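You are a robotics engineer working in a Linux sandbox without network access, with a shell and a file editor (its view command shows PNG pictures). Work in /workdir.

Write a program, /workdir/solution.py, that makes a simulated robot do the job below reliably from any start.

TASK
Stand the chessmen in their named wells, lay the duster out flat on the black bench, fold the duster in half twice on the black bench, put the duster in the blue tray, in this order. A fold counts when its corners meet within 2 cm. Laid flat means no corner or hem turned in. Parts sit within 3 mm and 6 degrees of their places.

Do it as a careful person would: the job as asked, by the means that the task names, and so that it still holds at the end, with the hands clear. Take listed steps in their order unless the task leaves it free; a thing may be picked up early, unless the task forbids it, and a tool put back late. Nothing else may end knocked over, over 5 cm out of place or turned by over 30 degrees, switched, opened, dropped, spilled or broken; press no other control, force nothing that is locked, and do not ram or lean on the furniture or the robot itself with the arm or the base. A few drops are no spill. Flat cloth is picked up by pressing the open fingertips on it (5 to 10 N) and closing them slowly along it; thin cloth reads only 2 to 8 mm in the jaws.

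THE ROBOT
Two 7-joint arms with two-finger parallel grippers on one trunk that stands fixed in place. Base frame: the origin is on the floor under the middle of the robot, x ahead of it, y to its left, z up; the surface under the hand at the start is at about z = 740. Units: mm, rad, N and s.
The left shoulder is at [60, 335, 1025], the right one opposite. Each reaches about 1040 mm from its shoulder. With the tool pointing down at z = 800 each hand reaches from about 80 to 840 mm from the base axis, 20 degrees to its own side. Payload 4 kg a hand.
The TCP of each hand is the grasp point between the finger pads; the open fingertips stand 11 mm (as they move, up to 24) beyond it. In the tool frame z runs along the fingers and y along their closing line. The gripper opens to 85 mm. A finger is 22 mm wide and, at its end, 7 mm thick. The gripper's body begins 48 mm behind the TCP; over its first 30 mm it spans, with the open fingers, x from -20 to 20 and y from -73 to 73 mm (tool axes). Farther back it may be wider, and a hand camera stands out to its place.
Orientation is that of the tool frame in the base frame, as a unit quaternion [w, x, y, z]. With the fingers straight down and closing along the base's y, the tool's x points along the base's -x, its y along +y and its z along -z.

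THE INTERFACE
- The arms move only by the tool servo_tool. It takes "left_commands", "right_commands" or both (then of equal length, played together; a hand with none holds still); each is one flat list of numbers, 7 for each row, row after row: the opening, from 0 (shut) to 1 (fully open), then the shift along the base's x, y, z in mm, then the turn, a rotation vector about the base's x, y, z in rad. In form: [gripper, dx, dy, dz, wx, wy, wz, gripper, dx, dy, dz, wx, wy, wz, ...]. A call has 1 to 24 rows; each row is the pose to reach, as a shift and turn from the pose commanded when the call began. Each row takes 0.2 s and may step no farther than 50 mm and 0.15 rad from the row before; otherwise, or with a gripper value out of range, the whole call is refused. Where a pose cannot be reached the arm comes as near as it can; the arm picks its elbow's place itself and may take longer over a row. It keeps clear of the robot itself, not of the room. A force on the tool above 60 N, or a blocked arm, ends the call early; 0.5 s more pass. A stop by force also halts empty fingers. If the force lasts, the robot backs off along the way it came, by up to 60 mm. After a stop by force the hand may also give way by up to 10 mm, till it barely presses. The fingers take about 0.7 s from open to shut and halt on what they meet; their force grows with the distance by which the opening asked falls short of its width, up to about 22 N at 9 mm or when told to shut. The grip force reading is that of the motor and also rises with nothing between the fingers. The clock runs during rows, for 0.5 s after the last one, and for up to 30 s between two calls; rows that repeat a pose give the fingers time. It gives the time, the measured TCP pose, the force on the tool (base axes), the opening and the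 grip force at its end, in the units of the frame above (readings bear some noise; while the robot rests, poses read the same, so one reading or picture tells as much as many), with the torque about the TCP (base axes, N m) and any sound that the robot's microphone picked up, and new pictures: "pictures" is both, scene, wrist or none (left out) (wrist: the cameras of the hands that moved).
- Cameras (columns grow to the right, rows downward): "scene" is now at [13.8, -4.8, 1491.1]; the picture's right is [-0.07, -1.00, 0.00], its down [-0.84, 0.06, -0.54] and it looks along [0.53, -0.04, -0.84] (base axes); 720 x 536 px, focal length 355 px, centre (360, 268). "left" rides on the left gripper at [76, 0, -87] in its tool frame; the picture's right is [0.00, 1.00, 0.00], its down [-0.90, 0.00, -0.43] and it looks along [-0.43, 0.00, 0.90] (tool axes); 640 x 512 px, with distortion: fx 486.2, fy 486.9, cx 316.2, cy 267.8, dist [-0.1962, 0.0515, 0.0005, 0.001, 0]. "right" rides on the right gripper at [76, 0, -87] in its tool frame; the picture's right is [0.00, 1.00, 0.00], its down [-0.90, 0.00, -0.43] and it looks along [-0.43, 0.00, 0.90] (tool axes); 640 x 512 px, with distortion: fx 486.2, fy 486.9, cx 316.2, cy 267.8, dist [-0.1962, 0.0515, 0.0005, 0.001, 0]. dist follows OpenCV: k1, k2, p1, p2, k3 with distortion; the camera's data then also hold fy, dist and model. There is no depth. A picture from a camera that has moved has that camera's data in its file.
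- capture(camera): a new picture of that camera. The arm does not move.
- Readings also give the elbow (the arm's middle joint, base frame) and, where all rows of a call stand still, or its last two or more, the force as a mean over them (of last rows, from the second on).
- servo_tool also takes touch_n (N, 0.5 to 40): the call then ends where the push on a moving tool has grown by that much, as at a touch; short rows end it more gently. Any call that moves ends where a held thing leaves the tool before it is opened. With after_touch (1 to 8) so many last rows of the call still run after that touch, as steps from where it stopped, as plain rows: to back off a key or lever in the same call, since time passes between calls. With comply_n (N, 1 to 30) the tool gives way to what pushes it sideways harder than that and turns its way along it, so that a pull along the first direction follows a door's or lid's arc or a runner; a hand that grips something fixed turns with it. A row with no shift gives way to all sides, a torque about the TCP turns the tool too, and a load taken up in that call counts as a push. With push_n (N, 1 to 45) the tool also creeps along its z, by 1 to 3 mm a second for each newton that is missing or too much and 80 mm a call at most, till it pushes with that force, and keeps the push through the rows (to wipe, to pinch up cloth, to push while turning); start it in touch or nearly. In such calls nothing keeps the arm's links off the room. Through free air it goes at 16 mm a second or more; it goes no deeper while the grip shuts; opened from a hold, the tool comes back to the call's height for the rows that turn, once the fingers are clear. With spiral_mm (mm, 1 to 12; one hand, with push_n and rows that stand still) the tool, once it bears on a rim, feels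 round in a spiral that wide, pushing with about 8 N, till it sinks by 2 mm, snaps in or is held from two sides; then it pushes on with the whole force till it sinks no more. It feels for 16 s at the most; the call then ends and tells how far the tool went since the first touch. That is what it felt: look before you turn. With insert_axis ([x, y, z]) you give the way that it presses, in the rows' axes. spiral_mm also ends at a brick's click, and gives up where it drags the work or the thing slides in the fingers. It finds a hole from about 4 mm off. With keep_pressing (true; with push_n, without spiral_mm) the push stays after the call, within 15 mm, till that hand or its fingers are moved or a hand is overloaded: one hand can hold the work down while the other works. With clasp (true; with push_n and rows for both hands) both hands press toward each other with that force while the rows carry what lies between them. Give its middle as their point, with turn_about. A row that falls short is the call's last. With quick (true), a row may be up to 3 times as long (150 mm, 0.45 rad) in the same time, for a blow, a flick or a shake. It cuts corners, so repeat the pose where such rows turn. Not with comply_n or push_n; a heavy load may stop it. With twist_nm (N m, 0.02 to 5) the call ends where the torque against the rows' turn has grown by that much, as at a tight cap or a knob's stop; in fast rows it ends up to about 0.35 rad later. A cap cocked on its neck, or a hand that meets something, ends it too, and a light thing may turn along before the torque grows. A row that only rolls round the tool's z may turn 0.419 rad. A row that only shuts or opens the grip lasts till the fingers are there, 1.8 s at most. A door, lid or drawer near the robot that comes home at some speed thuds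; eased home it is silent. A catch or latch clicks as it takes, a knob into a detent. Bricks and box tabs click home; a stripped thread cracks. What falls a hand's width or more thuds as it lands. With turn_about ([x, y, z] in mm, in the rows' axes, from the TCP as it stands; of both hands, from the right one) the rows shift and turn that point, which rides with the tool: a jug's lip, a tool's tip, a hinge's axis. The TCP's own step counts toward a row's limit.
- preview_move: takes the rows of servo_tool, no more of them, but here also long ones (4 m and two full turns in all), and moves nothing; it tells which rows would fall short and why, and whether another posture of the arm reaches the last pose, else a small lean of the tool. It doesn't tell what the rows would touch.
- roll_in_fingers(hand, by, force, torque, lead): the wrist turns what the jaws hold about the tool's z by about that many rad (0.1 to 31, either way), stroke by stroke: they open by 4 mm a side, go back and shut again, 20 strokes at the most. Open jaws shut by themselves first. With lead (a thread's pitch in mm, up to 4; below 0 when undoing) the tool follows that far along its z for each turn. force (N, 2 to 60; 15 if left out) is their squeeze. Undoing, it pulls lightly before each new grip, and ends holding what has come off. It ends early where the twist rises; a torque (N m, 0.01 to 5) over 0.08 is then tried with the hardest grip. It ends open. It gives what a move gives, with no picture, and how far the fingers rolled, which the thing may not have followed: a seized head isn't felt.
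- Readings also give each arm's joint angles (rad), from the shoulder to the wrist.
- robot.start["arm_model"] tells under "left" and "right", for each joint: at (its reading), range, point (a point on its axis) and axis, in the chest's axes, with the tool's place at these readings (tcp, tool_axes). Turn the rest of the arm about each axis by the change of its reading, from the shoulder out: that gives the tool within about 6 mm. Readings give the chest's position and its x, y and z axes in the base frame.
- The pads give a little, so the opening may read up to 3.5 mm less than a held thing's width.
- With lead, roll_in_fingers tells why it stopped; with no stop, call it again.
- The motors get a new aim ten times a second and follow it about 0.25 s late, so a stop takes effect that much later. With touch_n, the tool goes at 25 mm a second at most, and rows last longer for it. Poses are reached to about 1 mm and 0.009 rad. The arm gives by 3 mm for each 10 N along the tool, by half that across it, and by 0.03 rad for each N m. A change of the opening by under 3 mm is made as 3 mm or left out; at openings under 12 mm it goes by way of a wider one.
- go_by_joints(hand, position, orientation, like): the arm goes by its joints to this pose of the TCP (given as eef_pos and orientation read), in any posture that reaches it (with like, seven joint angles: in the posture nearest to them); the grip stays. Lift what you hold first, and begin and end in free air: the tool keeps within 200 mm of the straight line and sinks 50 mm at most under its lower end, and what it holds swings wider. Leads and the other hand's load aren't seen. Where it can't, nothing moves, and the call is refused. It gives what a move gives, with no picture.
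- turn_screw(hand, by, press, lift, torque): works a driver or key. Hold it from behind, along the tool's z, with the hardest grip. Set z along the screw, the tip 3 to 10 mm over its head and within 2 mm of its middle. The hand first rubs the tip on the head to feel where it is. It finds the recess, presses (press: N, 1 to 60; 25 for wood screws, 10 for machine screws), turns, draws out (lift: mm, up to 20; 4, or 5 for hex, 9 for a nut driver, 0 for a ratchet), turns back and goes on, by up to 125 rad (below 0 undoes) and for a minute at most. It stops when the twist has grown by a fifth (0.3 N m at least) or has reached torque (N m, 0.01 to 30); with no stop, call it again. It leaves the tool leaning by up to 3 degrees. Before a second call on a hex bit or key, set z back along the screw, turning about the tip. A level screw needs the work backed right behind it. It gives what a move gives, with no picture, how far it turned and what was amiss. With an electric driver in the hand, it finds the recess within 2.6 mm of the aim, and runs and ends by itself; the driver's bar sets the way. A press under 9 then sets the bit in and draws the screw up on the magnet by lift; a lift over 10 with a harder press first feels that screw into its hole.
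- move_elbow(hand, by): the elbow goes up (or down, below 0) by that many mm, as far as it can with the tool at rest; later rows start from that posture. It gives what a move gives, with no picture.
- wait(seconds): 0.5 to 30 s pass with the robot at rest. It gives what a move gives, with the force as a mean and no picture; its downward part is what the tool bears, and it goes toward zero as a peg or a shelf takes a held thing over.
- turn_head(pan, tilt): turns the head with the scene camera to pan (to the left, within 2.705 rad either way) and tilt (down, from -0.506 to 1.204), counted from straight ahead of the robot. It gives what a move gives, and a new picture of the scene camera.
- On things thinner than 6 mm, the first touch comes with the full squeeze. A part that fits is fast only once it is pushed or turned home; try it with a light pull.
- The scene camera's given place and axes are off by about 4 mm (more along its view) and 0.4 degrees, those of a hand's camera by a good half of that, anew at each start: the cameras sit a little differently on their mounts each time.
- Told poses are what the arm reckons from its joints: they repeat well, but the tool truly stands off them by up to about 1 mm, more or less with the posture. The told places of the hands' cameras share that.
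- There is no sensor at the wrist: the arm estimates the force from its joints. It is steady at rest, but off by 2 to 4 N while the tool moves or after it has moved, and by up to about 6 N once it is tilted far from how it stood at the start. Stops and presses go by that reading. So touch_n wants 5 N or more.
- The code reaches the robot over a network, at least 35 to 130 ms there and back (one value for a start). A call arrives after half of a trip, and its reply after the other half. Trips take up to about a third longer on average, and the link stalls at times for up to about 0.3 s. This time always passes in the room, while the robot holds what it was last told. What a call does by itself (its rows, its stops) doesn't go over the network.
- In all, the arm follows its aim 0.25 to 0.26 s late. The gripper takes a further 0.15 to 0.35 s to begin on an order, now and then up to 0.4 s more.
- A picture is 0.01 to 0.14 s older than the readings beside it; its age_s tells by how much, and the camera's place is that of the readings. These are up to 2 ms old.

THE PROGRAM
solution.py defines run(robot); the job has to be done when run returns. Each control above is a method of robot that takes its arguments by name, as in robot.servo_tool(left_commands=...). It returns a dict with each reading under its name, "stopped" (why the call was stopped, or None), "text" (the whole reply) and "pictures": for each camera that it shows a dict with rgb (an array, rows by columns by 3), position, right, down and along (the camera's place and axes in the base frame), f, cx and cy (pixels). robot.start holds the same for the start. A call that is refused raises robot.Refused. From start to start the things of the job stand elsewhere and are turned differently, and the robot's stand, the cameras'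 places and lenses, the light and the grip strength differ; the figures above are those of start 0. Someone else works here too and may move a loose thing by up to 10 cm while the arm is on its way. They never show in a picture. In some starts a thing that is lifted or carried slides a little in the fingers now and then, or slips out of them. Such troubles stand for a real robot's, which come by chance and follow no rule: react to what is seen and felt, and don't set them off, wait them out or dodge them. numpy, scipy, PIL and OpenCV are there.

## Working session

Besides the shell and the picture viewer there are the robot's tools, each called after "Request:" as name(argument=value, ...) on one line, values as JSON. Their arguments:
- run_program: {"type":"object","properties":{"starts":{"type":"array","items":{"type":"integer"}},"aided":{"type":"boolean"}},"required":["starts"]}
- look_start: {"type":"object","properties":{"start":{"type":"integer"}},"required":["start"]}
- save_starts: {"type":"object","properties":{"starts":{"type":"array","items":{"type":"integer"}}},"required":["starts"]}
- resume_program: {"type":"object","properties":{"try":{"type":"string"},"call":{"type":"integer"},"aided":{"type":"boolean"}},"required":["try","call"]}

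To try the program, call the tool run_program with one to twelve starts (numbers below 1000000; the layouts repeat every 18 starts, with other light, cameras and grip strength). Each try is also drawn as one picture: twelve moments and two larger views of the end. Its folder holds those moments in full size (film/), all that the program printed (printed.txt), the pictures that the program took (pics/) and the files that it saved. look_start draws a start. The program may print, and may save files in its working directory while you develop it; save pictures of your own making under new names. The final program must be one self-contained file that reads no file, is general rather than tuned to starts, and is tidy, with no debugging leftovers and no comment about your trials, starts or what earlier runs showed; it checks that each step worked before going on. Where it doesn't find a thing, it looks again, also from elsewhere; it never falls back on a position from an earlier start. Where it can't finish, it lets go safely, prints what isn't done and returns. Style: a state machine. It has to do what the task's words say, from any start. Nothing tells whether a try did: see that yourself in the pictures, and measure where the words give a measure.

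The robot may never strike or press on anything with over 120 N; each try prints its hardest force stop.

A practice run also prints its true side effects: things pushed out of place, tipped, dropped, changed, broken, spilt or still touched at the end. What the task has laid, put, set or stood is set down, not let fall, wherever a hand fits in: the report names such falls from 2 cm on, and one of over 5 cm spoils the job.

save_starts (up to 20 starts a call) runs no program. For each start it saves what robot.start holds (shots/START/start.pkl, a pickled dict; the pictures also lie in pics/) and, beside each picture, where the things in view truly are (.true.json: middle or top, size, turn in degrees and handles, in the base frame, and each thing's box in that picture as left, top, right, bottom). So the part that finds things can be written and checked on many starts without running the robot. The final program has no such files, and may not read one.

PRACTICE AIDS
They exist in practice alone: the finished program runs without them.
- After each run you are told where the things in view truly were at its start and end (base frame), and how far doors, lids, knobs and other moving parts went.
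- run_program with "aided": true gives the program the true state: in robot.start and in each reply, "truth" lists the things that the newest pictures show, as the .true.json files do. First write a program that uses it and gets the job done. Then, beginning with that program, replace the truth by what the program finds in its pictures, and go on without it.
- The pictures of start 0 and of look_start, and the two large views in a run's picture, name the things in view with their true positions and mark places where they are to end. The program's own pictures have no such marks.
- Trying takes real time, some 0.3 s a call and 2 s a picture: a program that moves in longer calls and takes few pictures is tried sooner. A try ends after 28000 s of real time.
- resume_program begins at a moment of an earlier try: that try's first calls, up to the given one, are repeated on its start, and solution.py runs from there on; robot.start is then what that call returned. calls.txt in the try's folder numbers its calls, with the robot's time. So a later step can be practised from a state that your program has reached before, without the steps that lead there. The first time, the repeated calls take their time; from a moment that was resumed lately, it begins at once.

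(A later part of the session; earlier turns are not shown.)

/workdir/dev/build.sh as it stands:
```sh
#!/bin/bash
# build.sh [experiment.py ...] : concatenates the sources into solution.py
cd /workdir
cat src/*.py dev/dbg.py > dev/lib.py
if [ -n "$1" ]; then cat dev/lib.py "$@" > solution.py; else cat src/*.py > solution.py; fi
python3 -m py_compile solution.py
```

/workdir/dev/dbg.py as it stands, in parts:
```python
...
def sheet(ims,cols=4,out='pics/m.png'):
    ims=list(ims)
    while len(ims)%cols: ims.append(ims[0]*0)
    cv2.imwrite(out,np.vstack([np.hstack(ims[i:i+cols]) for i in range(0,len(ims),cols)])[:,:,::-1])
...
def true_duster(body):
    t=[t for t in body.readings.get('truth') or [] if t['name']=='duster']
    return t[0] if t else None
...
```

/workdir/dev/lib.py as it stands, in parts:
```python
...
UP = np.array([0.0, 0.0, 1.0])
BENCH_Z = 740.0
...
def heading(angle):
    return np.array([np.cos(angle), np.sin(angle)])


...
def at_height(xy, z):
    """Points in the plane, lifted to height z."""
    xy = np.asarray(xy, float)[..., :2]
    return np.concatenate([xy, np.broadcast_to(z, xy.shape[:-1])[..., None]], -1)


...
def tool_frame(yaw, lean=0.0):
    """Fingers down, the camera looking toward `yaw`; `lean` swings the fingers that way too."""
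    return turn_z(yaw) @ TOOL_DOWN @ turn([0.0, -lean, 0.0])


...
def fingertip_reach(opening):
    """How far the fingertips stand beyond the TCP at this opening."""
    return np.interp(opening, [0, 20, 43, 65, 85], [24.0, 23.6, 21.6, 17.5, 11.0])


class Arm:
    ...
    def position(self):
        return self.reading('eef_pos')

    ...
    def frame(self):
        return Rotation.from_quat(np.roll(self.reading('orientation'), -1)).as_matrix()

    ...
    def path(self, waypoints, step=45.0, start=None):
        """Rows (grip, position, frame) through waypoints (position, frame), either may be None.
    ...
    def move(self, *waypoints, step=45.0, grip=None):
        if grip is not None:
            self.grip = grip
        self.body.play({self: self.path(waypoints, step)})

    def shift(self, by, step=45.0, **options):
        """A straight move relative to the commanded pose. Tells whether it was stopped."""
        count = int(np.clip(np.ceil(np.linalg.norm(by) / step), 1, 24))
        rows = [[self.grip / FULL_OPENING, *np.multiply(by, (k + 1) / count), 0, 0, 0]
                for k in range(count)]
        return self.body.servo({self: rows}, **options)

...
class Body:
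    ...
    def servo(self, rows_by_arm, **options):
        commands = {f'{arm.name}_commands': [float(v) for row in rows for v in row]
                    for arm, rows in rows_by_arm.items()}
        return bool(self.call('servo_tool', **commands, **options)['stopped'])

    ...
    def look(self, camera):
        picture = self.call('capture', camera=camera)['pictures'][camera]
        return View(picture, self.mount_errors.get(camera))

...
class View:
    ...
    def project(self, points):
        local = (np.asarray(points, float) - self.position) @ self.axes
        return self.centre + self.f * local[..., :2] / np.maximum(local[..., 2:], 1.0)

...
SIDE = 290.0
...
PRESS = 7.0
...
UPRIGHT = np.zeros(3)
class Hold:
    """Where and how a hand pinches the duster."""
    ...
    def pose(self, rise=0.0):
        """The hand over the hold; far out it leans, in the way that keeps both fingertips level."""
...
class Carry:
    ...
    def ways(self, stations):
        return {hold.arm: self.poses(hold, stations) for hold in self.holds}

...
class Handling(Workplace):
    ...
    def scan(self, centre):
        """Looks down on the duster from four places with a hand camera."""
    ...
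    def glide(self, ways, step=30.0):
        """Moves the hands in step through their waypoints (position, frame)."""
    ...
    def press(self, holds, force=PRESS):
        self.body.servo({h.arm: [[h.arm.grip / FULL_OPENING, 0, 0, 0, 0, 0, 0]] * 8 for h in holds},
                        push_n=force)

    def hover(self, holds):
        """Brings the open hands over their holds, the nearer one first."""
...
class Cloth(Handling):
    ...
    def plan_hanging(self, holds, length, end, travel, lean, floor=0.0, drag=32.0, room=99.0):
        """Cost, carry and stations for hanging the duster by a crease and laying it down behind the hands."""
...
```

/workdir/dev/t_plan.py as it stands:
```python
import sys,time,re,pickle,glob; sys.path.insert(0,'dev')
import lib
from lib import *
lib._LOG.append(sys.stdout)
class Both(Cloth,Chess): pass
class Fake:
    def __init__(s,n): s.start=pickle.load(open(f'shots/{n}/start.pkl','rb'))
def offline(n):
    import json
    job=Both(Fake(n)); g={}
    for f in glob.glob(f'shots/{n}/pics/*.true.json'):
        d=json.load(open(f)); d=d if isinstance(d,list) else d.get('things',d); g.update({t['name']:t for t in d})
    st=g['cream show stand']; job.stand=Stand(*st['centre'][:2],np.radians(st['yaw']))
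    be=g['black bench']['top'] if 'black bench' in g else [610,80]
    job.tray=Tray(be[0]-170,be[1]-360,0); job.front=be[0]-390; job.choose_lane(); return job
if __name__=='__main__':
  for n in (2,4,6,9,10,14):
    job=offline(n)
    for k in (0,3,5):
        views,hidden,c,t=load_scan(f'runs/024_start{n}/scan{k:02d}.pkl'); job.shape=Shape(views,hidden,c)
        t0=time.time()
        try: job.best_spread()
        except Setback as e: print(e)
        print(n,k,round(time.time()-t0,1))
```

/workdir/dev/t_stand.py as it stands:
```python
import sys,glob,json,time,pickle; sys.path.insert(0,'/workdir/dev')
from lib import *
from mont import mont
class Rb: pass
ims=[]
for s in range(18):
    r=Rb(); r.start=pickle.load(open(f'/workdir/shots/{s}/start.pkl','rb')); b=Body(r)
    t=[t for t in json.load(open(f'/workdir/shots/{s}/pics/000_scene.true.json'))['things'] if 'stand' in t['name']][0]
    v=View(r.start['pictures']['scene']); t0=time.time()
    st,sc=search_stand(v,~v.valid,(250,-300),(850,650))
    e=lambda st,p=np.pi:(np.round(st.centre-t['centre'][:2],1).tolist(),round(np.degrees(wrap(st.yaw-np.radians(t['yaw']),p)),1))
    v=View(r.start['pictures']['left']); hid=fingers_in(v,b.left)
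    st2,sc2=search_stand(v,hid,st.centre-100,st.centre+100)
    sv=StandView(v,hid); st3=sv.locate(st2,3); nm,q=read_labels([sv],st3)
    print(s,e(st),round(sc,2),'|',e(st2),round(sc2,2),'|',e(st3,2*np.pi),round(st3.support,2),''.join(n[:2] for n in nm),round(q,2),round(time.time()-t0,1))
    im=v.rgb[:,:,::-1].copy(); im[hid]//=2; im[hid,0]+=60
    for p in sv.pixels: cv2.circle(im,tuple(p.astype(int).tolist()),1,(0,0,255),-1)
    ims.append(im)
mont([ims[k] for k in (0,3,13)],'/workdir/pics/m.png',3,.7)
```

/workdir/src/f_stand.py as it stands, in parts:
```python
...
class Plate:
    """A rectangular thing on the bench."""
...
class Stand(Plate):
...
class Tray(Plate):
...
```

View /workdir/pics/m2.png

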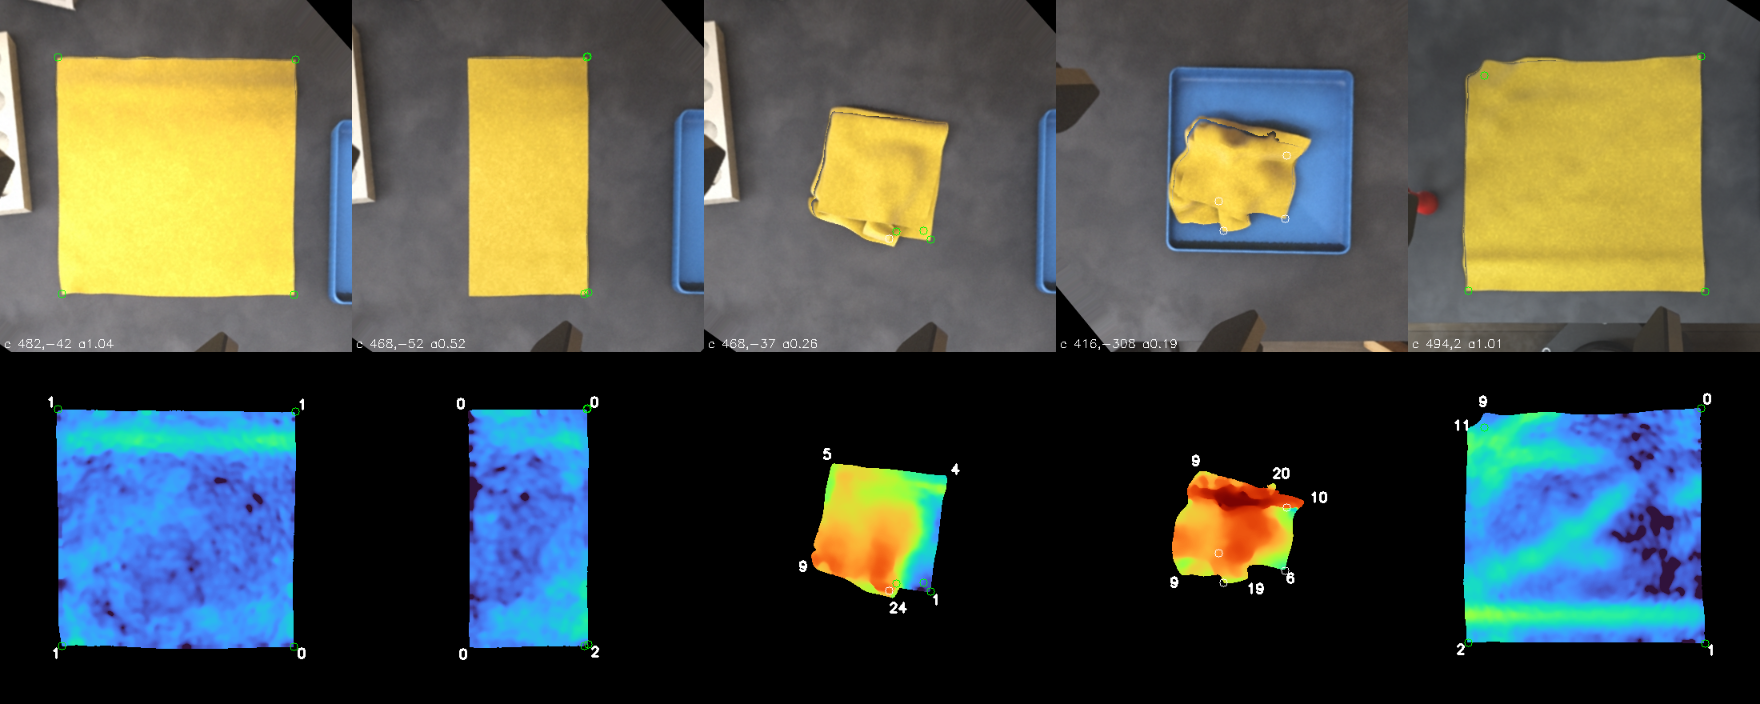

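```bash
cd /workdir && for r in runs/029* runs/030* runs/031* runs/032* runs/033*; do case $r in *start14) echo == $r; grep -h "duster\|wide" $r/printed.txt | cut -c1-150 | head -12; ls $r | tr '\n' ' ';; esac; done; ls runs/035_start4/pics | tail -62 | grep png | tr '\n' ' '; sed -n 305,335p runs/035_start4/trace.txt | cut -c1-200 | grep -v capture
```

```text
== runs/029_start14
calls.txt film film.png log.txt pics printed.txt shots.png solution.py trace.txt == runs/030_start14
wide 9.7
calls.txt film film.png log.txt pics printed.txt scan00.pkl scan00.png shots.png shots2.png solution.py trace.txt == runs/031_start14
calls.txt film film.png log.txt pics printed.txt scan00.pkl scan00.png scan01.pkl scan01.png scan02.pkl scan02.png scan03.pkl scan03.png scan04.pkl scan04.png scan05.pkl scan05.png scan06.pkl scan06.png scan07.pkl scan07.png scan08.pkl scan08.png scan09.pkl scan09.png scan10.pkl scan10.png scan11.pkl scan11.png scan12.pkl scan12.png scan13.pkl scan13.png solution.py trace.txt == runs/032_start14
calls.txt film film.png log.txt pics printed.txt solution.py trace.txt == runs/033_start14
calls.txt film film.png log.txt pics printed.txt scan00.pkl scan00.png scan01.pkl scan01.png scan02.pkl scan02.png scan03.pkl scan03.png scan04.pkl scan04.png scan05.pkl scan05.png scan06.pkl scan06.png scan07.pkl scan07.png scan08.pkl scan08.png scan09.pkl scan09.png scan10.pkl scan10.png solution.py trace.txt 359_right.png 360_scene.png 362_left.png 363_right.png 364_scene.png 366_left.png 367_right.png 368_scene.png 373_right.png 375_right.png 377_right.png 379_right.png 385_left.png 386_right.png 387_scene.png 390_left.png 391_right.png 392_scene.png 394_left.png 395_right.png 396_scene.png 398_left.png 399_right.png 400_scene.png 403_left.png 404_right.png 405_scene.png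 408_right.png 410_right.png 412_right.png 414_right.png 305 619.5 servo_t |l 450.5 379.1 999.8 F 1.2 1.9 -0.2 o 16.0 q -0.5 0.1 -0.5 1.9 0.1 0.9 -0.1 |r 387.7 50.7 1067.6 F -1.0 -2.5 0.4 o 85.3 q 1.2 0.5 0.1 1.3 0.5 1.5 -1.6 
307 625.8 servo_t |l 450.4 379.2 999.9 F 0.6 1.7 0.0 o 16.0 q -0.5 0.1 -0.5 1.9 0.1 0.9 -0.1 |r 468.5 -108.8 865.5 F -0.9 -0.8 0.5 o 70.4 q 0.6 0.6 0.2 1.7 -0.1 0.9 -1.9 
308 628.9 servo_t |l 466.9 4.6 864.8 F 0.7 1.0 0.3 o 70.4 q 0.8 0.7 0.2 1.5 -0.1 1.0 -2.1 |r 468.4 -108.4 865.5 F -0.2 -2.0 -0.5 o 70.4 q 0.6 0.6 0.2 1.7 -0.1 0.9 -1.9 
309 630.8 servo_t |l 467.8 3.5 791.9 F -1.0 1.1 0.0 o 70.4 q 0.8 0.8 0.2 1.6 -0.2 0.8 -2.1 |r 469.3 -109.6 791.8 F -1.3 -0.5 -0.9 o 70.4 q 0.6 0.7 0.2 1.8 -0.2 0.7 -1.9 
310 632.2 servo_t |l 467.8 4.4 761.6 F 1.2 1.5 1.4 o 70.4 q 0.8 0.8 0.2 1.6 -0.2 0.7 -2.1 |r 468.5 -109.0 761.8 F -0.3 -0.8 0.0 o 70.4 q 0.6 0.8 0.2 1.8 -0.2 0.6 -1.9 
311 634.3 servo_t push_n=7.0 |l 468.0 4.1 757.6 F -0.1 0.6 6.7 o 71.1 q 0.8 0.8 0.2 1.6 -0.2 0.7 -2.1 |r 468.9 -108.7 757.7 F -2.0 -1.5 7.2 o 70.7 q 0.6 0.8 0.2 1.8 -0.2 0.6 -1.9 
312 638.9 servo_t push_n=7.0 |l 467.9 2.0 765.9 F 1.8 0.6 5.2 o 13.3 q 0.8 0.8 0.2 1.6 -0.2 0.7 -2.1 |r 470.3 -107.1 766.1 F -0.5 -0.9 9.2 o 13.3 q 0.6 0.7 0.2 1.8 -0.2 0.6 -1.9 
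313 640.8 servo_t |l 466.6 3.3 791.2 F 1.3 -3.0 -1.5 o 8.5 q 0.8 0.8 0.2 1.6 -0.2 0.8 -2.1 |r 467.8 -107.0 791.3 F -2.1 1.7 -1.7 o 13.3 q 0.6 0.7 0.2 1.8 -0.2 0.7 -1.9 
317 643.8 servo_t |l 332.3 8.4 904.7 F 0.8 -4.9 -0.1 o 8.5 q 1.0 0.4 0.2 1.8 -0.1 0.9 -2.3 |r 332.2 -102.7 904.6 F 1.0 5.0 0.1 o 13.3 q 0.9 0.3 0.2 2.0 -0.1 0.8 -2.2 
321 647.4 servo_t |l 512.0 7.8 774.2 F -1.6 -3.1 6.3 o 8.8 q 0.6 1.0 0.1 1.1 -0.2 1.3 -2.0 |r 512.4 -103.1 771.6 F -0.7 3.6 0.0 o 13.3 q 0.5 1.0 0.1 1.3 -0.2 1.2 -1.8 
325 650.1 servo_t |l 511.5 7.1 775.5 F -0.3 1.4 1.5 o 23.5 q 0.6 1.0 0.1 1.1 -0.2 1.3 -2.0 |r 512.2 -103.0 771.8 F -1.7 -0.7 -0.4 o 24.5 q 0.5 1.0 0.1 1.3 -0.2 1.2 -1.8 
326 652.1 servo_t |l 583.1 14.9 809.2 F 0.5 2.3 -0.9 o 23.5 q 0.5 1.1 0.1 0.7 -0.2 1.5 -2.0 |r 583.3 -106.6 812.3 F -0.8 -0.5 -1.5 o 24.5 q 0.4 1.1 0.1 0.9 -0.2 1.5 -1.8 
327 653.5 servo_t |l 574.8 10.1 933.4 F 1.4 2.2 1.2 o 23.5 q 0.6 0.8 0.2 1.0 -0.1 1.3 -2.0 |r 575.3 -103.7 933.9 F -1.3 -1.1 -1.6 o 24.5 q 0.5 0.7 0.2 1.2 -0.1 1.2 -1.9 
328 656.9 servo_t |l 450.7 379.2 1000.7 F 1.6 2.2 -1.4 o 23.5 q -0.4 0.1 -0.3 1.9 0.0 0.9 -0.0 |r 342.7 -26.1 1068.2 F -1.5 -0.8 0.6 o 85.3 q 1.3 0.2 0.1 1.7 0.6 1.3 -2.2 
330 659.3 servo_t |l 450.7 379.1 1000.5 F 1.1 2.5 -0.5 o 23.5 q -0.4 0.1 -0.3 1.9 0.0 0.9 -0.0 |r 427.0 -79.8 1075.5 F -0.4 -0.2 0.0 o 85.3 q 0.9 0.2 0.1 1.6 0.2 1.2 -1.4 
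332 660.6 servo_t |l 450.5 379.1 1000.6 F 0.4 2.7 0.5 o 23.5 q -0.4 0.1 -0.3 1.9 0.0 0.9 -0.0 |r 476.7 4.5 1076.0 F -1.7 -1.6 0.7 o 85.3 q 0.9 0.6 0.1 1.0 0.3 1.6 -1.2 
334 662.9 servo_t |l 450.7 379.1 1000.6 F 0.9 2.3 0.8 o 23.5 q -0.4 0.1 -0.3 1.9 0.0 0.9 -0.0 |r 388.4 49.9 1067.7 F -1.2 -0.3 -0.4 o 85.3 q 1.3 0.5 0.1 1.3 0.5 1.5 -1.5 
```

```bash
cd /workdir && head -14 runs/035_start4/log.txt | cut -c1-200; cat runs/030_start14/printed.txt | head -20; sed -n 130,200p src/k_chessjob.py; python3 -c "
import cv2,numpy as np,glob
f=sorted(glob.glob('runs/035_start4/pics/*.png')); f=[x for x in f if 340<int(x.split('/')[-1][:3])<370]; print([x.split('/')[-1] for x in f])"
```

```text
survey [540.0, 207.0, 0.0] spots [[341.0, 598.1], [315.1, 297.0], [278.1, 193.8], [357.4, 378.1], [251.9, 288.9], [412.3, 448.0], [493.7, 443.9], [513.8, 371.9]] leaflet [[704.8, 83.1], [811.2, 512.9]
calib view [535.1, 201.9] 182.67 1.0
calib view [534.8, 200.7] 182.67 1.0
calib view [535.7, 200.1] 182.68 1.0
calib view [536.5, 201.3] 182.63 1.0
calib [-0.51, 0.9, -2.23] [0.0, -0.08, -0.09] [535.5, 201.0] 182.73 gap 0.08 ['BISHOP', 'QUEEN', 'KING', 'BISHOP', 'ROOK', 'KNIGHT', 'KNIGHT', 'ROOK'] 0.81
tray view [439.1, -330.6, 0.0] 1.0 140
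tray view [440.8, -328.7, 0.0] 1.0 121
tray view [438.7, -326.7, 0.0] 1.0 140
tray view [437.1, -329.0, 0.0] 1.0 122
tray [1.3, 0.8, 0.6] [-0.5, 0.3, -0.5] [438.8, -328.8, 0.0] 0.1 front 222.0
lane [468.0, -47.0, 0.0] 0.0 -246.0 216.8 0.51
scan by left 0.54
scan 0 area 0.18 floor 0.0 true 0.2 [[527.0, 19.0, 741.0], [520.0, -66.0, 741.0], [404.0, 53.0, 775.0], [442.0, 134.0, 773.0]] t 64.2 rt 52.85
wide 9.7
lay0 [[408, -207, 763], [441, -156, 750], [460, -123, 741], [468, -161, 754]] 0.14 904.0
lay1 [[406, -184, 741], [442, -121, 741], [455, -109, 741], [476, -151, 751]] 0.2 818.0
lay2 [[409, -104, 741], [465, -78, 740], [452, -101, 741], [489, -133, 741]] 0.26 786.0
end [[465, 70, 743], [502, 81, 740], [479, 0, 740], [490, -22, 741]] 0.18 841.0
[[478.4, -34.7], [556.5, -44.4], [582.6, 81.8], [413.4, 109.4]]
            raise Setback('the stand is not to be seen')
        if not self.stand or np.linalg.norm(stand.centre - self.stand.centre) > 25:
            half_turns = np.round((self.stand.yaw - stand.yaw) / np.pi) if self.stand else 0
            self.stand = Stand(*stand.centre, stand.yaw + np.pi * half_turns)
        self.leaflet = find_leaflet(view, hidden | grow(silhouette(view, [stand.solid]), 3)) or self.leaflet
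        red = red_mask(view) & ~hidden
        if self.leaflet:
            red &= ~silhouette(view, [self.leaflet.solid]) | ~grow(white_mask(view, hidden), 3)
            red &= ~ndimage.binary_erosion(silhouette(view, [self.leaflet.solid]), iterations=8)
        self.loose = [man for man in self.loose
                      if grow(red, 3)[silhouette(view, man.parts) & ~hidden].mean() > 0.7]
        self.spots = red_spots(view, red & ~self.known_red(view, 4))
        flog('survey',self.stand.pose,'spots',np.array(self.spots),'leaflet',self.leaflet and self.leaflet.solid[:2,:2]) #DBG
        return self.calibrate if self.labels is None else self.identify

    def known_red(self, view, margin):
        return grow(silhouette(view, [part for man in self.men for part in man.parts]), margin)

    def stand_view(self):
        view = self.body.look('left')
        return PlateView(Stand, view, fingers_in(view, self.left))

    def calibrate(self):
        """Measures the stand and the hand camera's mounting from all round, and reads the labels."""
        arm, stand, views = self.left, self.stand, []
        arm.set_grip(FULL_OPENING)
        self.body.mount_errors.pop('left', None)
        base = bearing(stand.centre - arm.shoulder[:2])
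        for roll, distance in ((0.8, 270), (2.35, 240), (3.9, 270), (5.45, 240)):
            yaws = base + roll + np.array([0, 0.3, -0.3, 0.6, -0.6])
            poses = self.look_poses(arm, stand.place((0, 0)), distance, 0.36, yaws)
            if not poses:
                continue
            self.travel(arm, *poses[0][1:])
            seen = self.stand_view()
            guess, _ = search_stand(seen.view, ~seen.clear, stand.centre - 120, stand.centre + 120)
            found = seen.locate(guess, free_height=3)
            flog('calib view',found.pose[:2],np.degrees(found.yaw),found.support) #DBG
            if found.support > 0.6:
                if np.linalg.norm(found.centre - stand.centre) > 12:
                    views = []
                self.stand = stand = found
                views.append(seen)
        if len(views) < 3:
            raise Setback('the stand could not be measured')
        error, stand, gap = calibrate_camera(views, stand)
        labels, match = read_labels(views, stand)
        flog('calib',np.round(error[:3],2).tolist(),np.degrees(error[3:]).round(2).tolist(),stand.pose[:2],np.degrees(stand.yaw),'gap',gap,labels,match) #DBG
        if gap > 0.8 or match < 0.15:
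            raise Setback('the stand could not be read')
        self.body.mount_errors['left'], self.stand, self.labels = error, stand, labels
        return self.identify

    def red_view(self):
        view = self.body.look('left')
        return RedView(view, fingers_in(view, self.left) | yellow_mask(view))

    def identify(self):
        """Looks at a red thing from the side to tell which chessman it is."""
        if not self.spots:
            return self.choose
        arm = self.left
        spot = min(self.spots, key=lambda s: np.linalg.norm(s - arm.position[:2]))
        others = [s for s in self.spots if s is not spot] + [man.position[:2] for man in self.men]

        def crowding(yaw):
            offsets = (np.reshape(others, (-1, 2)) - spot) @ turn_z(yaw)[:2, :2]
            return np.sum((np.abs(offsets[:, 0]) < 115) * np.maximum(42 - np.abs(offsets[:, 1]), 0))

        poses = self.look_poses(arm, at_height(spot, BENCH_Z + 30), 260, 0.8, np.arange(24) * np.pi / 12)
        for _ in range(3):
['343_right.png', '345_right.png', '347_right.png', '349_right.png', '358_left.png', '359_right.png', '360_scene.png', '362_left.png', '363_right.png', '364_scene.png', '366_left.png', '367_right.png', '368_scene.png']
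```

```bash
cd /workdir && python3 -c "
import cv2,numpy as np
R=lambda n:cv2.resize(cv2.imread(f'runs/035_start4/pics/{n}.png'),(560,448),interpolation=cv2.INTER_AREA)
cv2.imwrite('pics/m.png',np.vstack([np.hstack([R(n) for n in r]) for r in (('358_left','362_left','366_left'),('359_right','363_right','367_right'))]))"
```

```text
(no output)
```

View /workdir/pics/m.png

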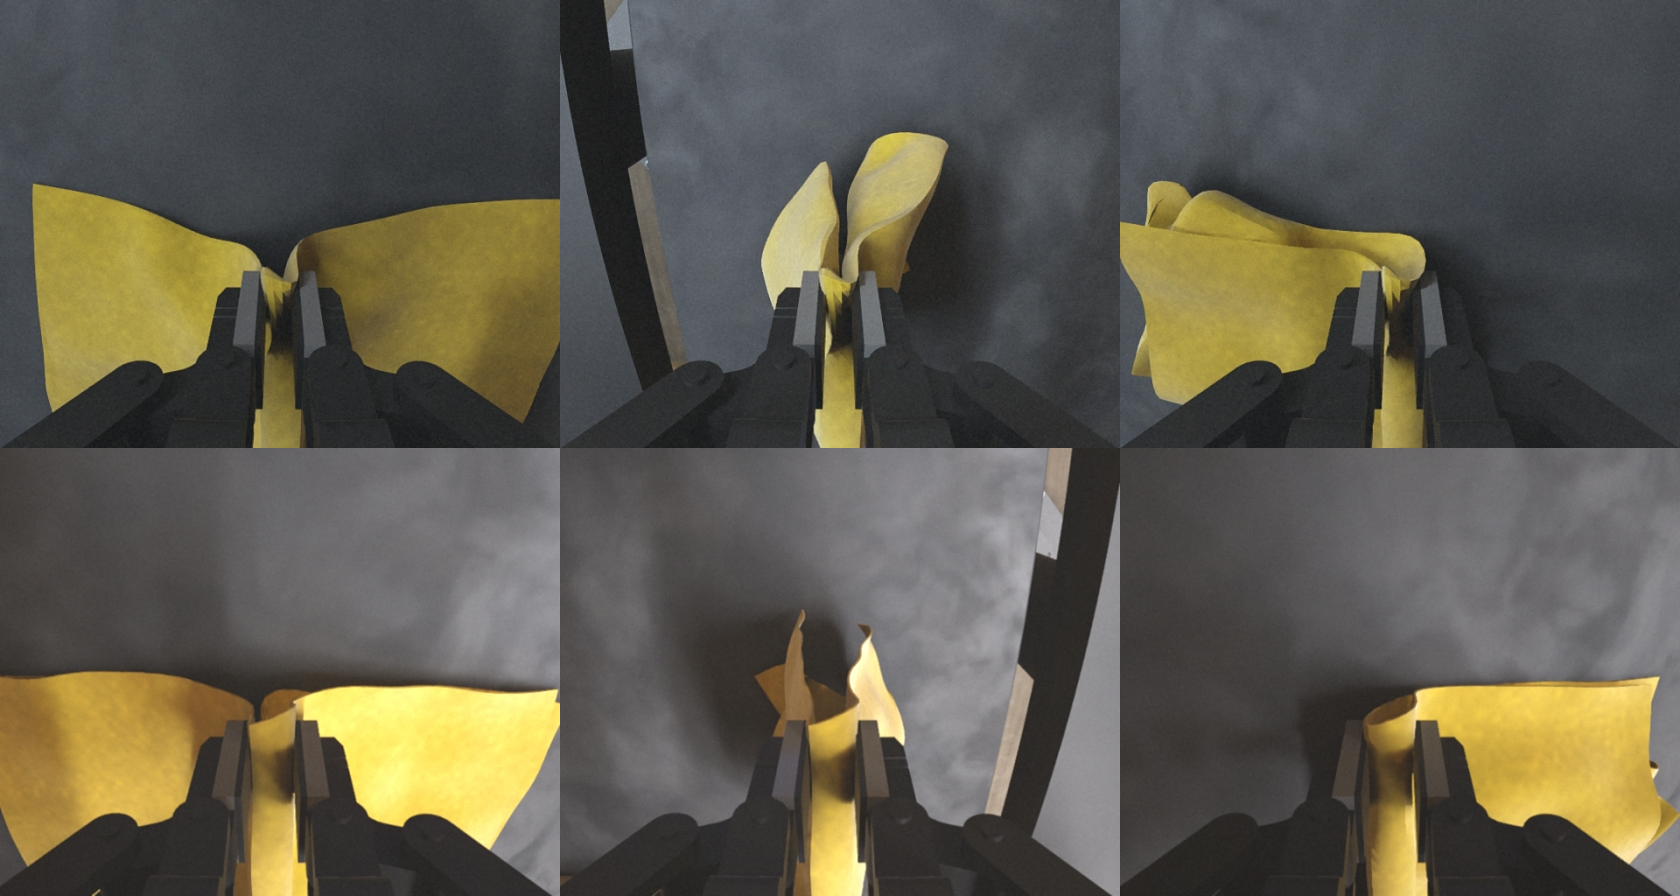

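```bash
cd /workdir && cat runs/03[45]*/log.txt | grep pinched | awk '{o=$(NF-1); r=$NF; a[o]=a[o]" "r} END{for(k in a) print k":"a[k]}' | python3 -c "
import sys
for l in sys.stdin:
    k,v=l.split(':'); v=sorted(map(float,v.split())); print(k,len(v),v)"; cat runs/029_start14/printed.txt | head; grep -n "def run" -A22 runs/029_start14/solution.py | tail -22 | cut -c1-220; grep -n "push_n" runs/030_start14/trace.txt | head -5 | cut -c1-200
```

```text
44 150 [0.0, 1.5, 1.5, 1.5, 1.6, 1.6, 1.6, 1.9, 1.9, 1.9, 1.9, 1.9, 1.9, 1.9, 1.9, 1.9, 1.9, 1.9, 1.9, 1.9, 1.9, 1.9, 1.9, 1.9, 1.9, 1.9, 1.9, 1.9, 1.9, 1.9, 1.9, 1.9, 1.9, 1.9, 2.0, 2.0, 2.0, 2.0, 2.0, 2.0, 2.0, 2.0, 2.0, 2.0, 2.0, 2.0, 2.0, 2.0, 2.0, 2.0, 2.0, 2.0, 2.0, 2.0, 2.0, 2.0, 2.0, 2.0, 2.0, 2.0, 2.0, 2.0, 2.0, 2.0, 2.0, 2.0, 2.0, 2.0, 2.0, 2.0, 2.0, 2.0, 2.0, 2.0, 2.0, 2.0, 2.0, 2.0, 2.0, 2.0, 2.0, 2.0, 2.0, 2.0, 2.0, 2.0, 2.0, 2.0, 2.0, 2.0, 2.0, 2.0, 2.0, 2.0, 2.0, 2.0, 2.0, 2.0, 2.0, 2.0, 2.0, 2.0, 2.0, 2.0, 2.0, 2.0, 2.1, 2.1, 2.1, 2.1, 2.1, 2.1, 2.1, 2.1, 2.1, 2.1, 2.1, 2.1, 2.1, 2.1, 2.1, 2.1, 2.1, 2.1, 2.1, 2.1, 2.1, 2.1, 2.1, 2.1, 2.1, 2.1, 2.1, 2.2, 2.2, 2.3, 2.4, 2.4, 2.4, 2.4, 2.4, 2.4, 2.4, 2.4, 2.5, 2.7, 2.7, 2.9, 3.2, 8.8]
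51 1 [2.2]
56 54 [1.6, 1.9, 2.0, 2.0, 2.0, 2.0, 2.0, 2.0, 2.0, 2.0, 2.1, 2.1, 2.2, 2.2, 2.3, 2.3, 2.4, 2.4, 2.4, 2.4, 2.4, 2.5, 2.5, 2.5, 2.5, 2.5, 2.5, 2.8, 2.8, 2.9, 3.0, 3.1, 3.1, 3.2, 3.2, 3.2, 3.2, 3.3, 3.3, 3.3, 3.6, 3.6, 3.6, 3.7, 3.7, 3.9, 4.0, 4.1, 4.1, 5.4, 12.0, 12.7, 12.7, 13.3]
70 2 [8.5, 13.3]
(420, -140) 44 14 -> 1.6
(428, -60) 70 8 -> 3.2
(436, 20) 80 20 -> 76.4
(532, -130) 40 7 -> 2.1
(540, -50) 60 8 -> 2.3
1974:def run(robot):
1975-    job,b,L,R=setup14(robot)
1976-    L.move(job.stand_by(L))
1977-    # folded cloth: (395,-201),(540,-207),(566,82),(422,91)
1978-    for xy,op,f in (((420,-140),44,14),((428,-60),70,8),((436,20),80,20),((532,-130),40,7),((540,-50),60,8)):
1979-        o=trial(job,R,xy,0.0,op,f,[list(np.arange(op-7,16,-7))+[14],[0]])
1980-        log(xy,op,f,'->',o)
1981-    sheet(SHOTS,5,'shots.png')
5:5 374.8 servo_t push_n=7 |l 450.3 379.9 1000.1 F 1.0 -0.6 0.9 o 15.6 q -0.0 0.1 0.1 1.9 -0.0 0.9 0.0 |r 481.1 -58.8 757.8 F -1.8 -2.6 7.0 o 70.8 q 0.3 0.9 -0.5 1.6 0.6 0.8 2.0 
6:6 378.7 servo_t push_n=7 |l 450.1 380.0 1000.1 F 1.1 -0.7 0.9 o 15.6 q -0.0 0.1 0.1 1.9 -0.0 0.9 0.0 |r 481.7 -57.4 766.8 F 1.1 0.8 8.4 o 9.9 q 0.3 0.9 -0.5 1.6 0.6 0.8 2.0 
```

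```bash
cd /workdir && cat > dev/x4.py <<'E'
class Both(Cloth,Chess): pass
def setup4(robot):
    job=Both(robot); b=job.body; L,R=b.arms
    b.mount_errors={'left':np.array([-.51,.9,-2.23,*np.radians([0,-.08,-.09])]),'right':np.array([1.3,.8,.6,*np.radians([-.05,.03,-.05])])}
    job.tray=Tray(438.8,-328.8,0); job.stand=Stand(537,208,np.radians(186)); job.front=222; job.lane=Plate(468,-47,0); job.lane.front=-246; job.lane.back=217
    return job,b,L,R
PICS=[]
def pic(job,cam,txt=''):
    b=job.body; v=b.look(cam)
    if cam=='scene':
        c=v.project([480,-100,790]).astype(int); im=cv2.resize(cv2.copyMakeBorder(v.rgb,200,200,200,200,0)[c[1]+200-80:c[1]+200+80,c[0]+200-130:c[0]+200+110],(450,300),interpolation=cv2.INTER_CUBIC)
    else:
        a=getattr(job,cam); im=cv2.resize(v.rgb[75:525,28:703],(450,300),interpolation=cv2.INTER_AREA); txt+=f' {cam[0]} o{a.opening:.1f}'
    cv2.putText(im,txt,(3,14),0,.5,(255,0,0),1); PICS.append(im)
def pics(job,txt):
    for c in ('left','right','scene'): pic(job,c,txt)
def gaps(b):
    t=true_duster(b)
    if not t: return None
    C=np.array(t['own_corners']); d=np.linalg.norm(C[:,None]-C,axis=2)[np.triu_indices(4,1)]
    return np.sort(d).round().astype(int).tolist(),t['lies_open'],t['top_z']
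def finish(job,centre=None):
    s=job.scan(job.lane.centre if centre is None else centre); print('gaps',gaps(job.body)); im=cv2.imread(f'scan{_N[0]-1:02d}.png')[...,::-1]
    PICS.extend(cv2.copyMakeBorder(p[70:370],0,0,5,5,0) for p in (im[:440],im[440:])); sheet(PICS,4,'shots.png'); return s
def close(job,holds,force=PRESS,last=20,way=None):
    b=job.body; rows={}; n=int(max(h.opening for h in holds)/9)
    for h in holds:
        w=np.zeros(2) if way is None else way(h)
        rows[h.arm]=[[o/85,*w*(1-o/h.opening),0,0,0,0] for o in [*np.linspace(h.opening,last,n)[1:],0,0]]; h.arm.grip=0
    b.servo(rows,**(dict(push_n=force) if force else {}))
def down(job,holds,force=PRESS):
    for h in holds: h.arm.grip=h.opening
    job.glide({h.arm:[h.pose(35)] for h in holds}); job.glide({h.arm:[h.pose(6)] for h in holds},10)
    if force: job.press(holds,force)
def lay(job,holds,length,goal,travel,lean=.3,opening=24,**k):
    for h in holds: h.place=h.arm.position[:2]+23*h.arm.frame[:2,2]
    cost,carry,rising,laying,leaving=job.plan_hanging(holds,length,goal+(length-SIDE/4)*travel,travel,lean,**k)
    job.glide(carry.ways(rising),25); pics(job,'hang'); job.glide(carry.ways(laying),20); pics(job,'laid')
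    for a in carry.arms: a.grip=opening
    job.body.servo({a:[[opening/85,0,0,0,0,0,0]]*2 for a in carry.arms}); job.glide(carry.ways(leaving),14); job.glide(carry.ways([(leaving[-1][0],170,1,UPRIGHT)]),40)
E
cat > dev/e.py <<'E'
def run(robot):
    job,b,L,R=setup4(robot); Y=np.array([0,1.])
    hl=Hold(L,(468,22-6),-Y,80); hl.yaw=-np.pi/2; hr=Hold(R,(468,-125+16),Y,70); hr.yaw=np.pi/2
    job.hover([hl]); down(job,[hl]); close(job,[hl]); L.shift(3*UP); pic(job,'left','pinched'); pic(job,'scene','pinched')
    R.grip=70; R.move((np.array([468,-230,870.]),tool_frame(np.pi/2,.5))); pic(job,'right','side')
    L.shift(20*UP,step=7); pic(job,'right','up20'); L.shift(-20*UP,step=7)
    R.move(hr.pose(60)); pic(job,'right','over')
    job.glide({R:[hr.pose(8)]},10); pic(job,'right','low'); close(job,[hr],0); pic(job,'right','shut'); pic(job,'scene','shut')
    print(L.opening,R.opening)
    lay(job,[hl,hr],108,np.array([480,-47.]),heading(0)); finish(job)
E
dev/build.sh dev/x4.py dev/e.py; python3 -c "
import pickle,sys; sys.path.insert(0,'dev')
from t_plan import *
import t_stand" 2>&1 | tail -3 | cut -c1-200
```

```text
    sv=StandView(v,hid); st3=sv.locate(st2,3); nm,q=read_labels([sv],st3)
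       ^^^^^^^^^
NameError: name 'StandView' is not defined
```

Request:
resume_program(try="035_start4", call=306, aided=true)

```text
start 4: the program ran to its end; ended at 682 s after 40 calls; force stops 0; side effects: none; picture: runs/036_start4/film.png
truly, at the start (base frame, mm): cream show stand middle [535.0, 202.0, 752.0], turned -177.0 degrees; red bishop middle [250.0, 284.0, 771.0], turned 117.0 degrees; red queen middle [307.0, 286.0, 779.0], turned 48.0 degrees; red king middle [329.0, 574.0, 786.0], turned 127.0 degrees; red bishop middle [506.0, 364.0, 771.0], turned -146.0 degrees; red rook middle [487.0, 435.0, 766.0], turned -99.0 degrees; red knight middle [276.0, 189.0, 769.0], turned 129.0 degrees; red knight middle [354.0, 371.0, 769.0], turned 151.0 degrees; red rook middle [406.0, 438.0, 766.0], turned -169.0 degrees; duster middle [468.0, 36.0, 764.0], its own corners [[527.0, 19.0, 741.0], [520.0, -66.0, 741.0], [404.0, 53.0, 775.0], [442.0, 134.0, 773.0]], 20% lying open; black bench top [610.0, 30.0, 740.0], turned -90.0 degrees; tray top [440.0, -330.0, 744.0], turned -90.0 degrees; blue tray middle [440.0, -330.0, 751.0], turned -90.0 degrees
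truly, at the end (base frame, mm): cream show stand middle [537.0, 208.0, 752.0], turned -174.0 degrees; red bishop middle [250.0, 284.0, 771.0], turned 117.0 degrees; red queen middle [307.0, 286.0, 779.0], turned 48.0 degrees; red king middle [329.0, 574.0, 786.0], turned 127.0 degrees; red bishop middle [506.0, 364.0, 771.0], turned -146.0 degrees; red rook middle [487.0, 435.0, 766.0], turned -99.0 degrees; red knight middle [276.0, 189.0, 769.0], turned 129.0 degrees; red knight middle [354.0, 371.0, 769.0], turned 151.0 degrees; red rook middle [406.0, 438.0, 766.0], turned -169.0 degrees; duster middle [480.0, -48.0, 747.0], its own corners [[378.0, -88.0, 743.0], [412.0, -106.0, 741.0], [400.0, -89.0, 741.0], [428.0, -126.0, 741.0]], 27% lying open; black bench top [610.0, 30.0, 740.0], turned -90.0 degrees; tray top [431.0, -342.0, 744.0], turned -91.0 degrees; leaflet middle [833.0, 266.0, 873.0], turned -104.0 degrees
3.1 2.4
gaps ([21, 22, 26, 39, 46, 63], 0.27, 772.0)
```

View /workdir/runs/036_start4/shots.png

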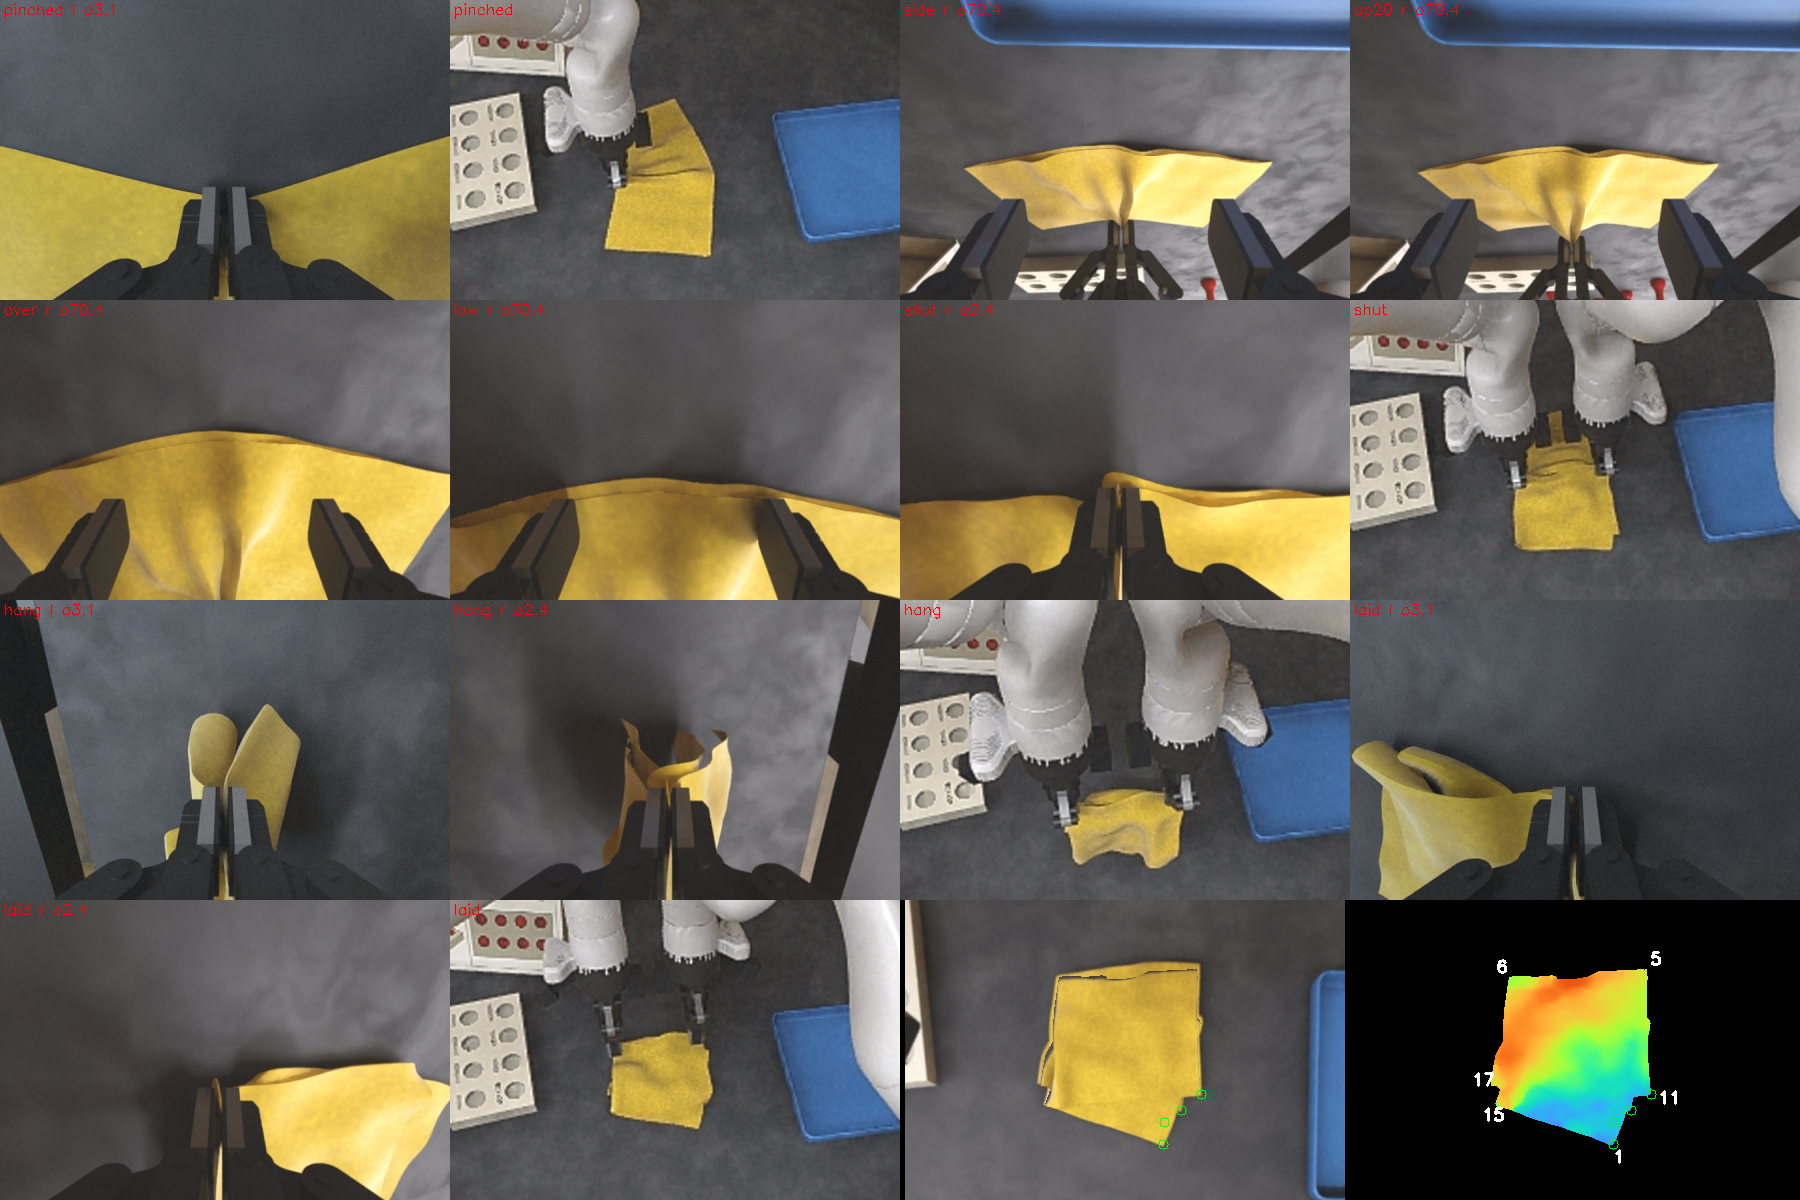

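```bash
cd /workdir && cat runs/036_start4/trace.txt | grep -v capture | cut -c1-200 | sed -n 4,20p | sed -E 's/ q( -?[0-9.]+){7}//g'
```

```text
4 628.8 servo_t |l 467.7 16.3 758.1 F 0.7 0.6 1.6 o 80.2 |r 449.6 -519.7 999.3 F -1.4 -1.4 -0.5 o 85.3 
5 631.5 servo_t push_n=7.0 |l 468.2 15.3 754.3 F -0.7 0.8 6.2 o 79.9 |r 449.5 -519.7 999.4 F -1.4 -1.3 -0.4 o 85.3 
6 640.9 servo_t push_n=7.0 |l 468.0 15.0 765.7 F 0.1 0.7 7.2 o 7.1 |r 449.5 -519.7 999.4 F -1.5 -1.2 -0.6 o 85.3 
7 642.1 servo_t |l 468.2 15.7 765.8 F 1.7 1.0 1.3 o 3.1 |r 449.6 -519.7 999.4 F -1.4 -1.3 -0.5 o 85.3 
10 645.6 servo_t |l 468.0 15.8 765.8 F 1.0 0.9 1.9 o 3.1 |r 468.3 -229.8 870.2 F -0.5 -0.8 0.8 o 70.4 
12 646.9 servo_t |l 467.1 16.0 785.3 F -0.4 1.3 -0.6 o 3.1 |r 468.5 -230.4 870.2 F -0.2 -1.2 0.0 o 70.4 
14 648.1 servo_t |l 467.8 15.8 765.9 F 0.1 0.5 2.3 o 3.1 |r 468.4 -230.4 870.2 F -0.2 -1.1 0.0 o 70.4 
15 649.5 servo_t |l 467.7 16.0 765.9 F 0.9 0.3 1.9 o 3.1 |r 468.6 -109.7 816.2 F -0.5 -1.0 0.2 o 70.4 
17 652.1 servo_t |l 467.7 16.0 765.9 F 0.8 0.1 1.5 o 3.1 |r 467.2 -108.3 764.0 F -1.5 -0.9 1.1 o 70.4 
19 660.6 servo_t |l 467.7 15.9 765.9 F 0.9 0.0 1.7 o 3.1 |r 468.0 -107.7 766.3 F -0.2 -2.2 3.1 o 2.4 
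22 663.8 servo_t |l 343.7 15.0 901.6 F 1.5 2.1 -0.1 o 3.1 |r 342.3 -109.4 900.2 F -0.4 0.1 -0.6 o 2.4 
26 667.5 servo_t |l 522.2 15.3 772.4 F 0.4 1.9 2.2 o 3.1 |r 523.0 -108.7 771.7 F -0.9 -0.3 1.0 o 2.4 
30 669.3 servo_t |l 522.3 15.1 771.6 F 0.6 3.0 1.5 o 24.5 |r 523.0 -108.8 771.9 F -0.7 -0.4 0.0 o 23.5 
31 671.5 servo_t |l 595.5 15.4 813.8 F 0.0 2.1 0.3 o 24.5 |r 596.8 -108.8 813.1 F -1.0 -0.7 0.4 o 23.5 
32 672.9 servo_t |l 589.0 15.3 933.9 F 2.3 1.3 0.6 o 24.5 |r 589.2 -109.3 933.9 F -0.5 -0.3 0.9 o 23.5 
33 677.1 servo_t |l 450.3 379.4 999.7 F 1.0 1.0 -0.9 o 24.5 |r 343.4 -25.8 1066.6 F -1.9 -1.6 0.9 o 85.3 
35 678.6 servo_t |l 450.3 379.3 999.8 F 1.2 1.7 -0.3 o 24.5 |r 428.3 -79.7 1076.3 F -0.5 -0.4 0.4 o 85.3 
```

```bash
cd /workdir && cat >> dev/x4.py <<'E'
class Leaning(Hold):
    lean=0.
    def pose(self,rise=0.):
        frame=tool_frame(self.yaw,self.lean)
        return at_height(self.place,BENCH_Z+11*abs(self.lean)+rise)-fingertip_reach(self.opening)*frame[:,2],frame
E
cat > dev/e.py <<'E'
def run(robot):
    job,b,L,R=setup4(robot); Y=np.array([0,1.]); HEM=-125
    h=Hold(R,(468,HEM+14),Y,60); h.yaw=np.pi/2
    job.hover([h]); R.move(h.pose(50)); pic(job,'right','before'); down(job,[h],5)
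    b.servo({R:[[60/85,0,d,0,0,0,0] for d in (4,8,12,16,20)]},push_n=5); pic(job,'right','dragged')
    R.shift(20*UP,step=7); R.move(h.pose(50)); pic(job,'right','after'); pic(job,'scene','after'); print(gaps(b))
    hl=Hold(L,(468,22-8),-Y,50); hl.yaw=-np.pi/2; hr=Leaning(R,(468,HEM+12),Y,50); hr.yaw=np.pi/2; hr.lean=.2
    job.hover([hl,hr]); down(job,[hl,hr]); pic(job,'right','press'); close(job,[hl,hr],last=14)
    b.servo({a:[[0,0,0,r,0,0,0] for r in (6,14,22,30)] for a in (L,R)}); pics(job,'pinched')
    print(L.opening,R.opening)
    lay(job,[hl,hr],121,np.array([480,-47.]),heading(0)); finish(job)
E
dev/build.sh dev/x4.py dev/e.py
```

```text
(no output)
```

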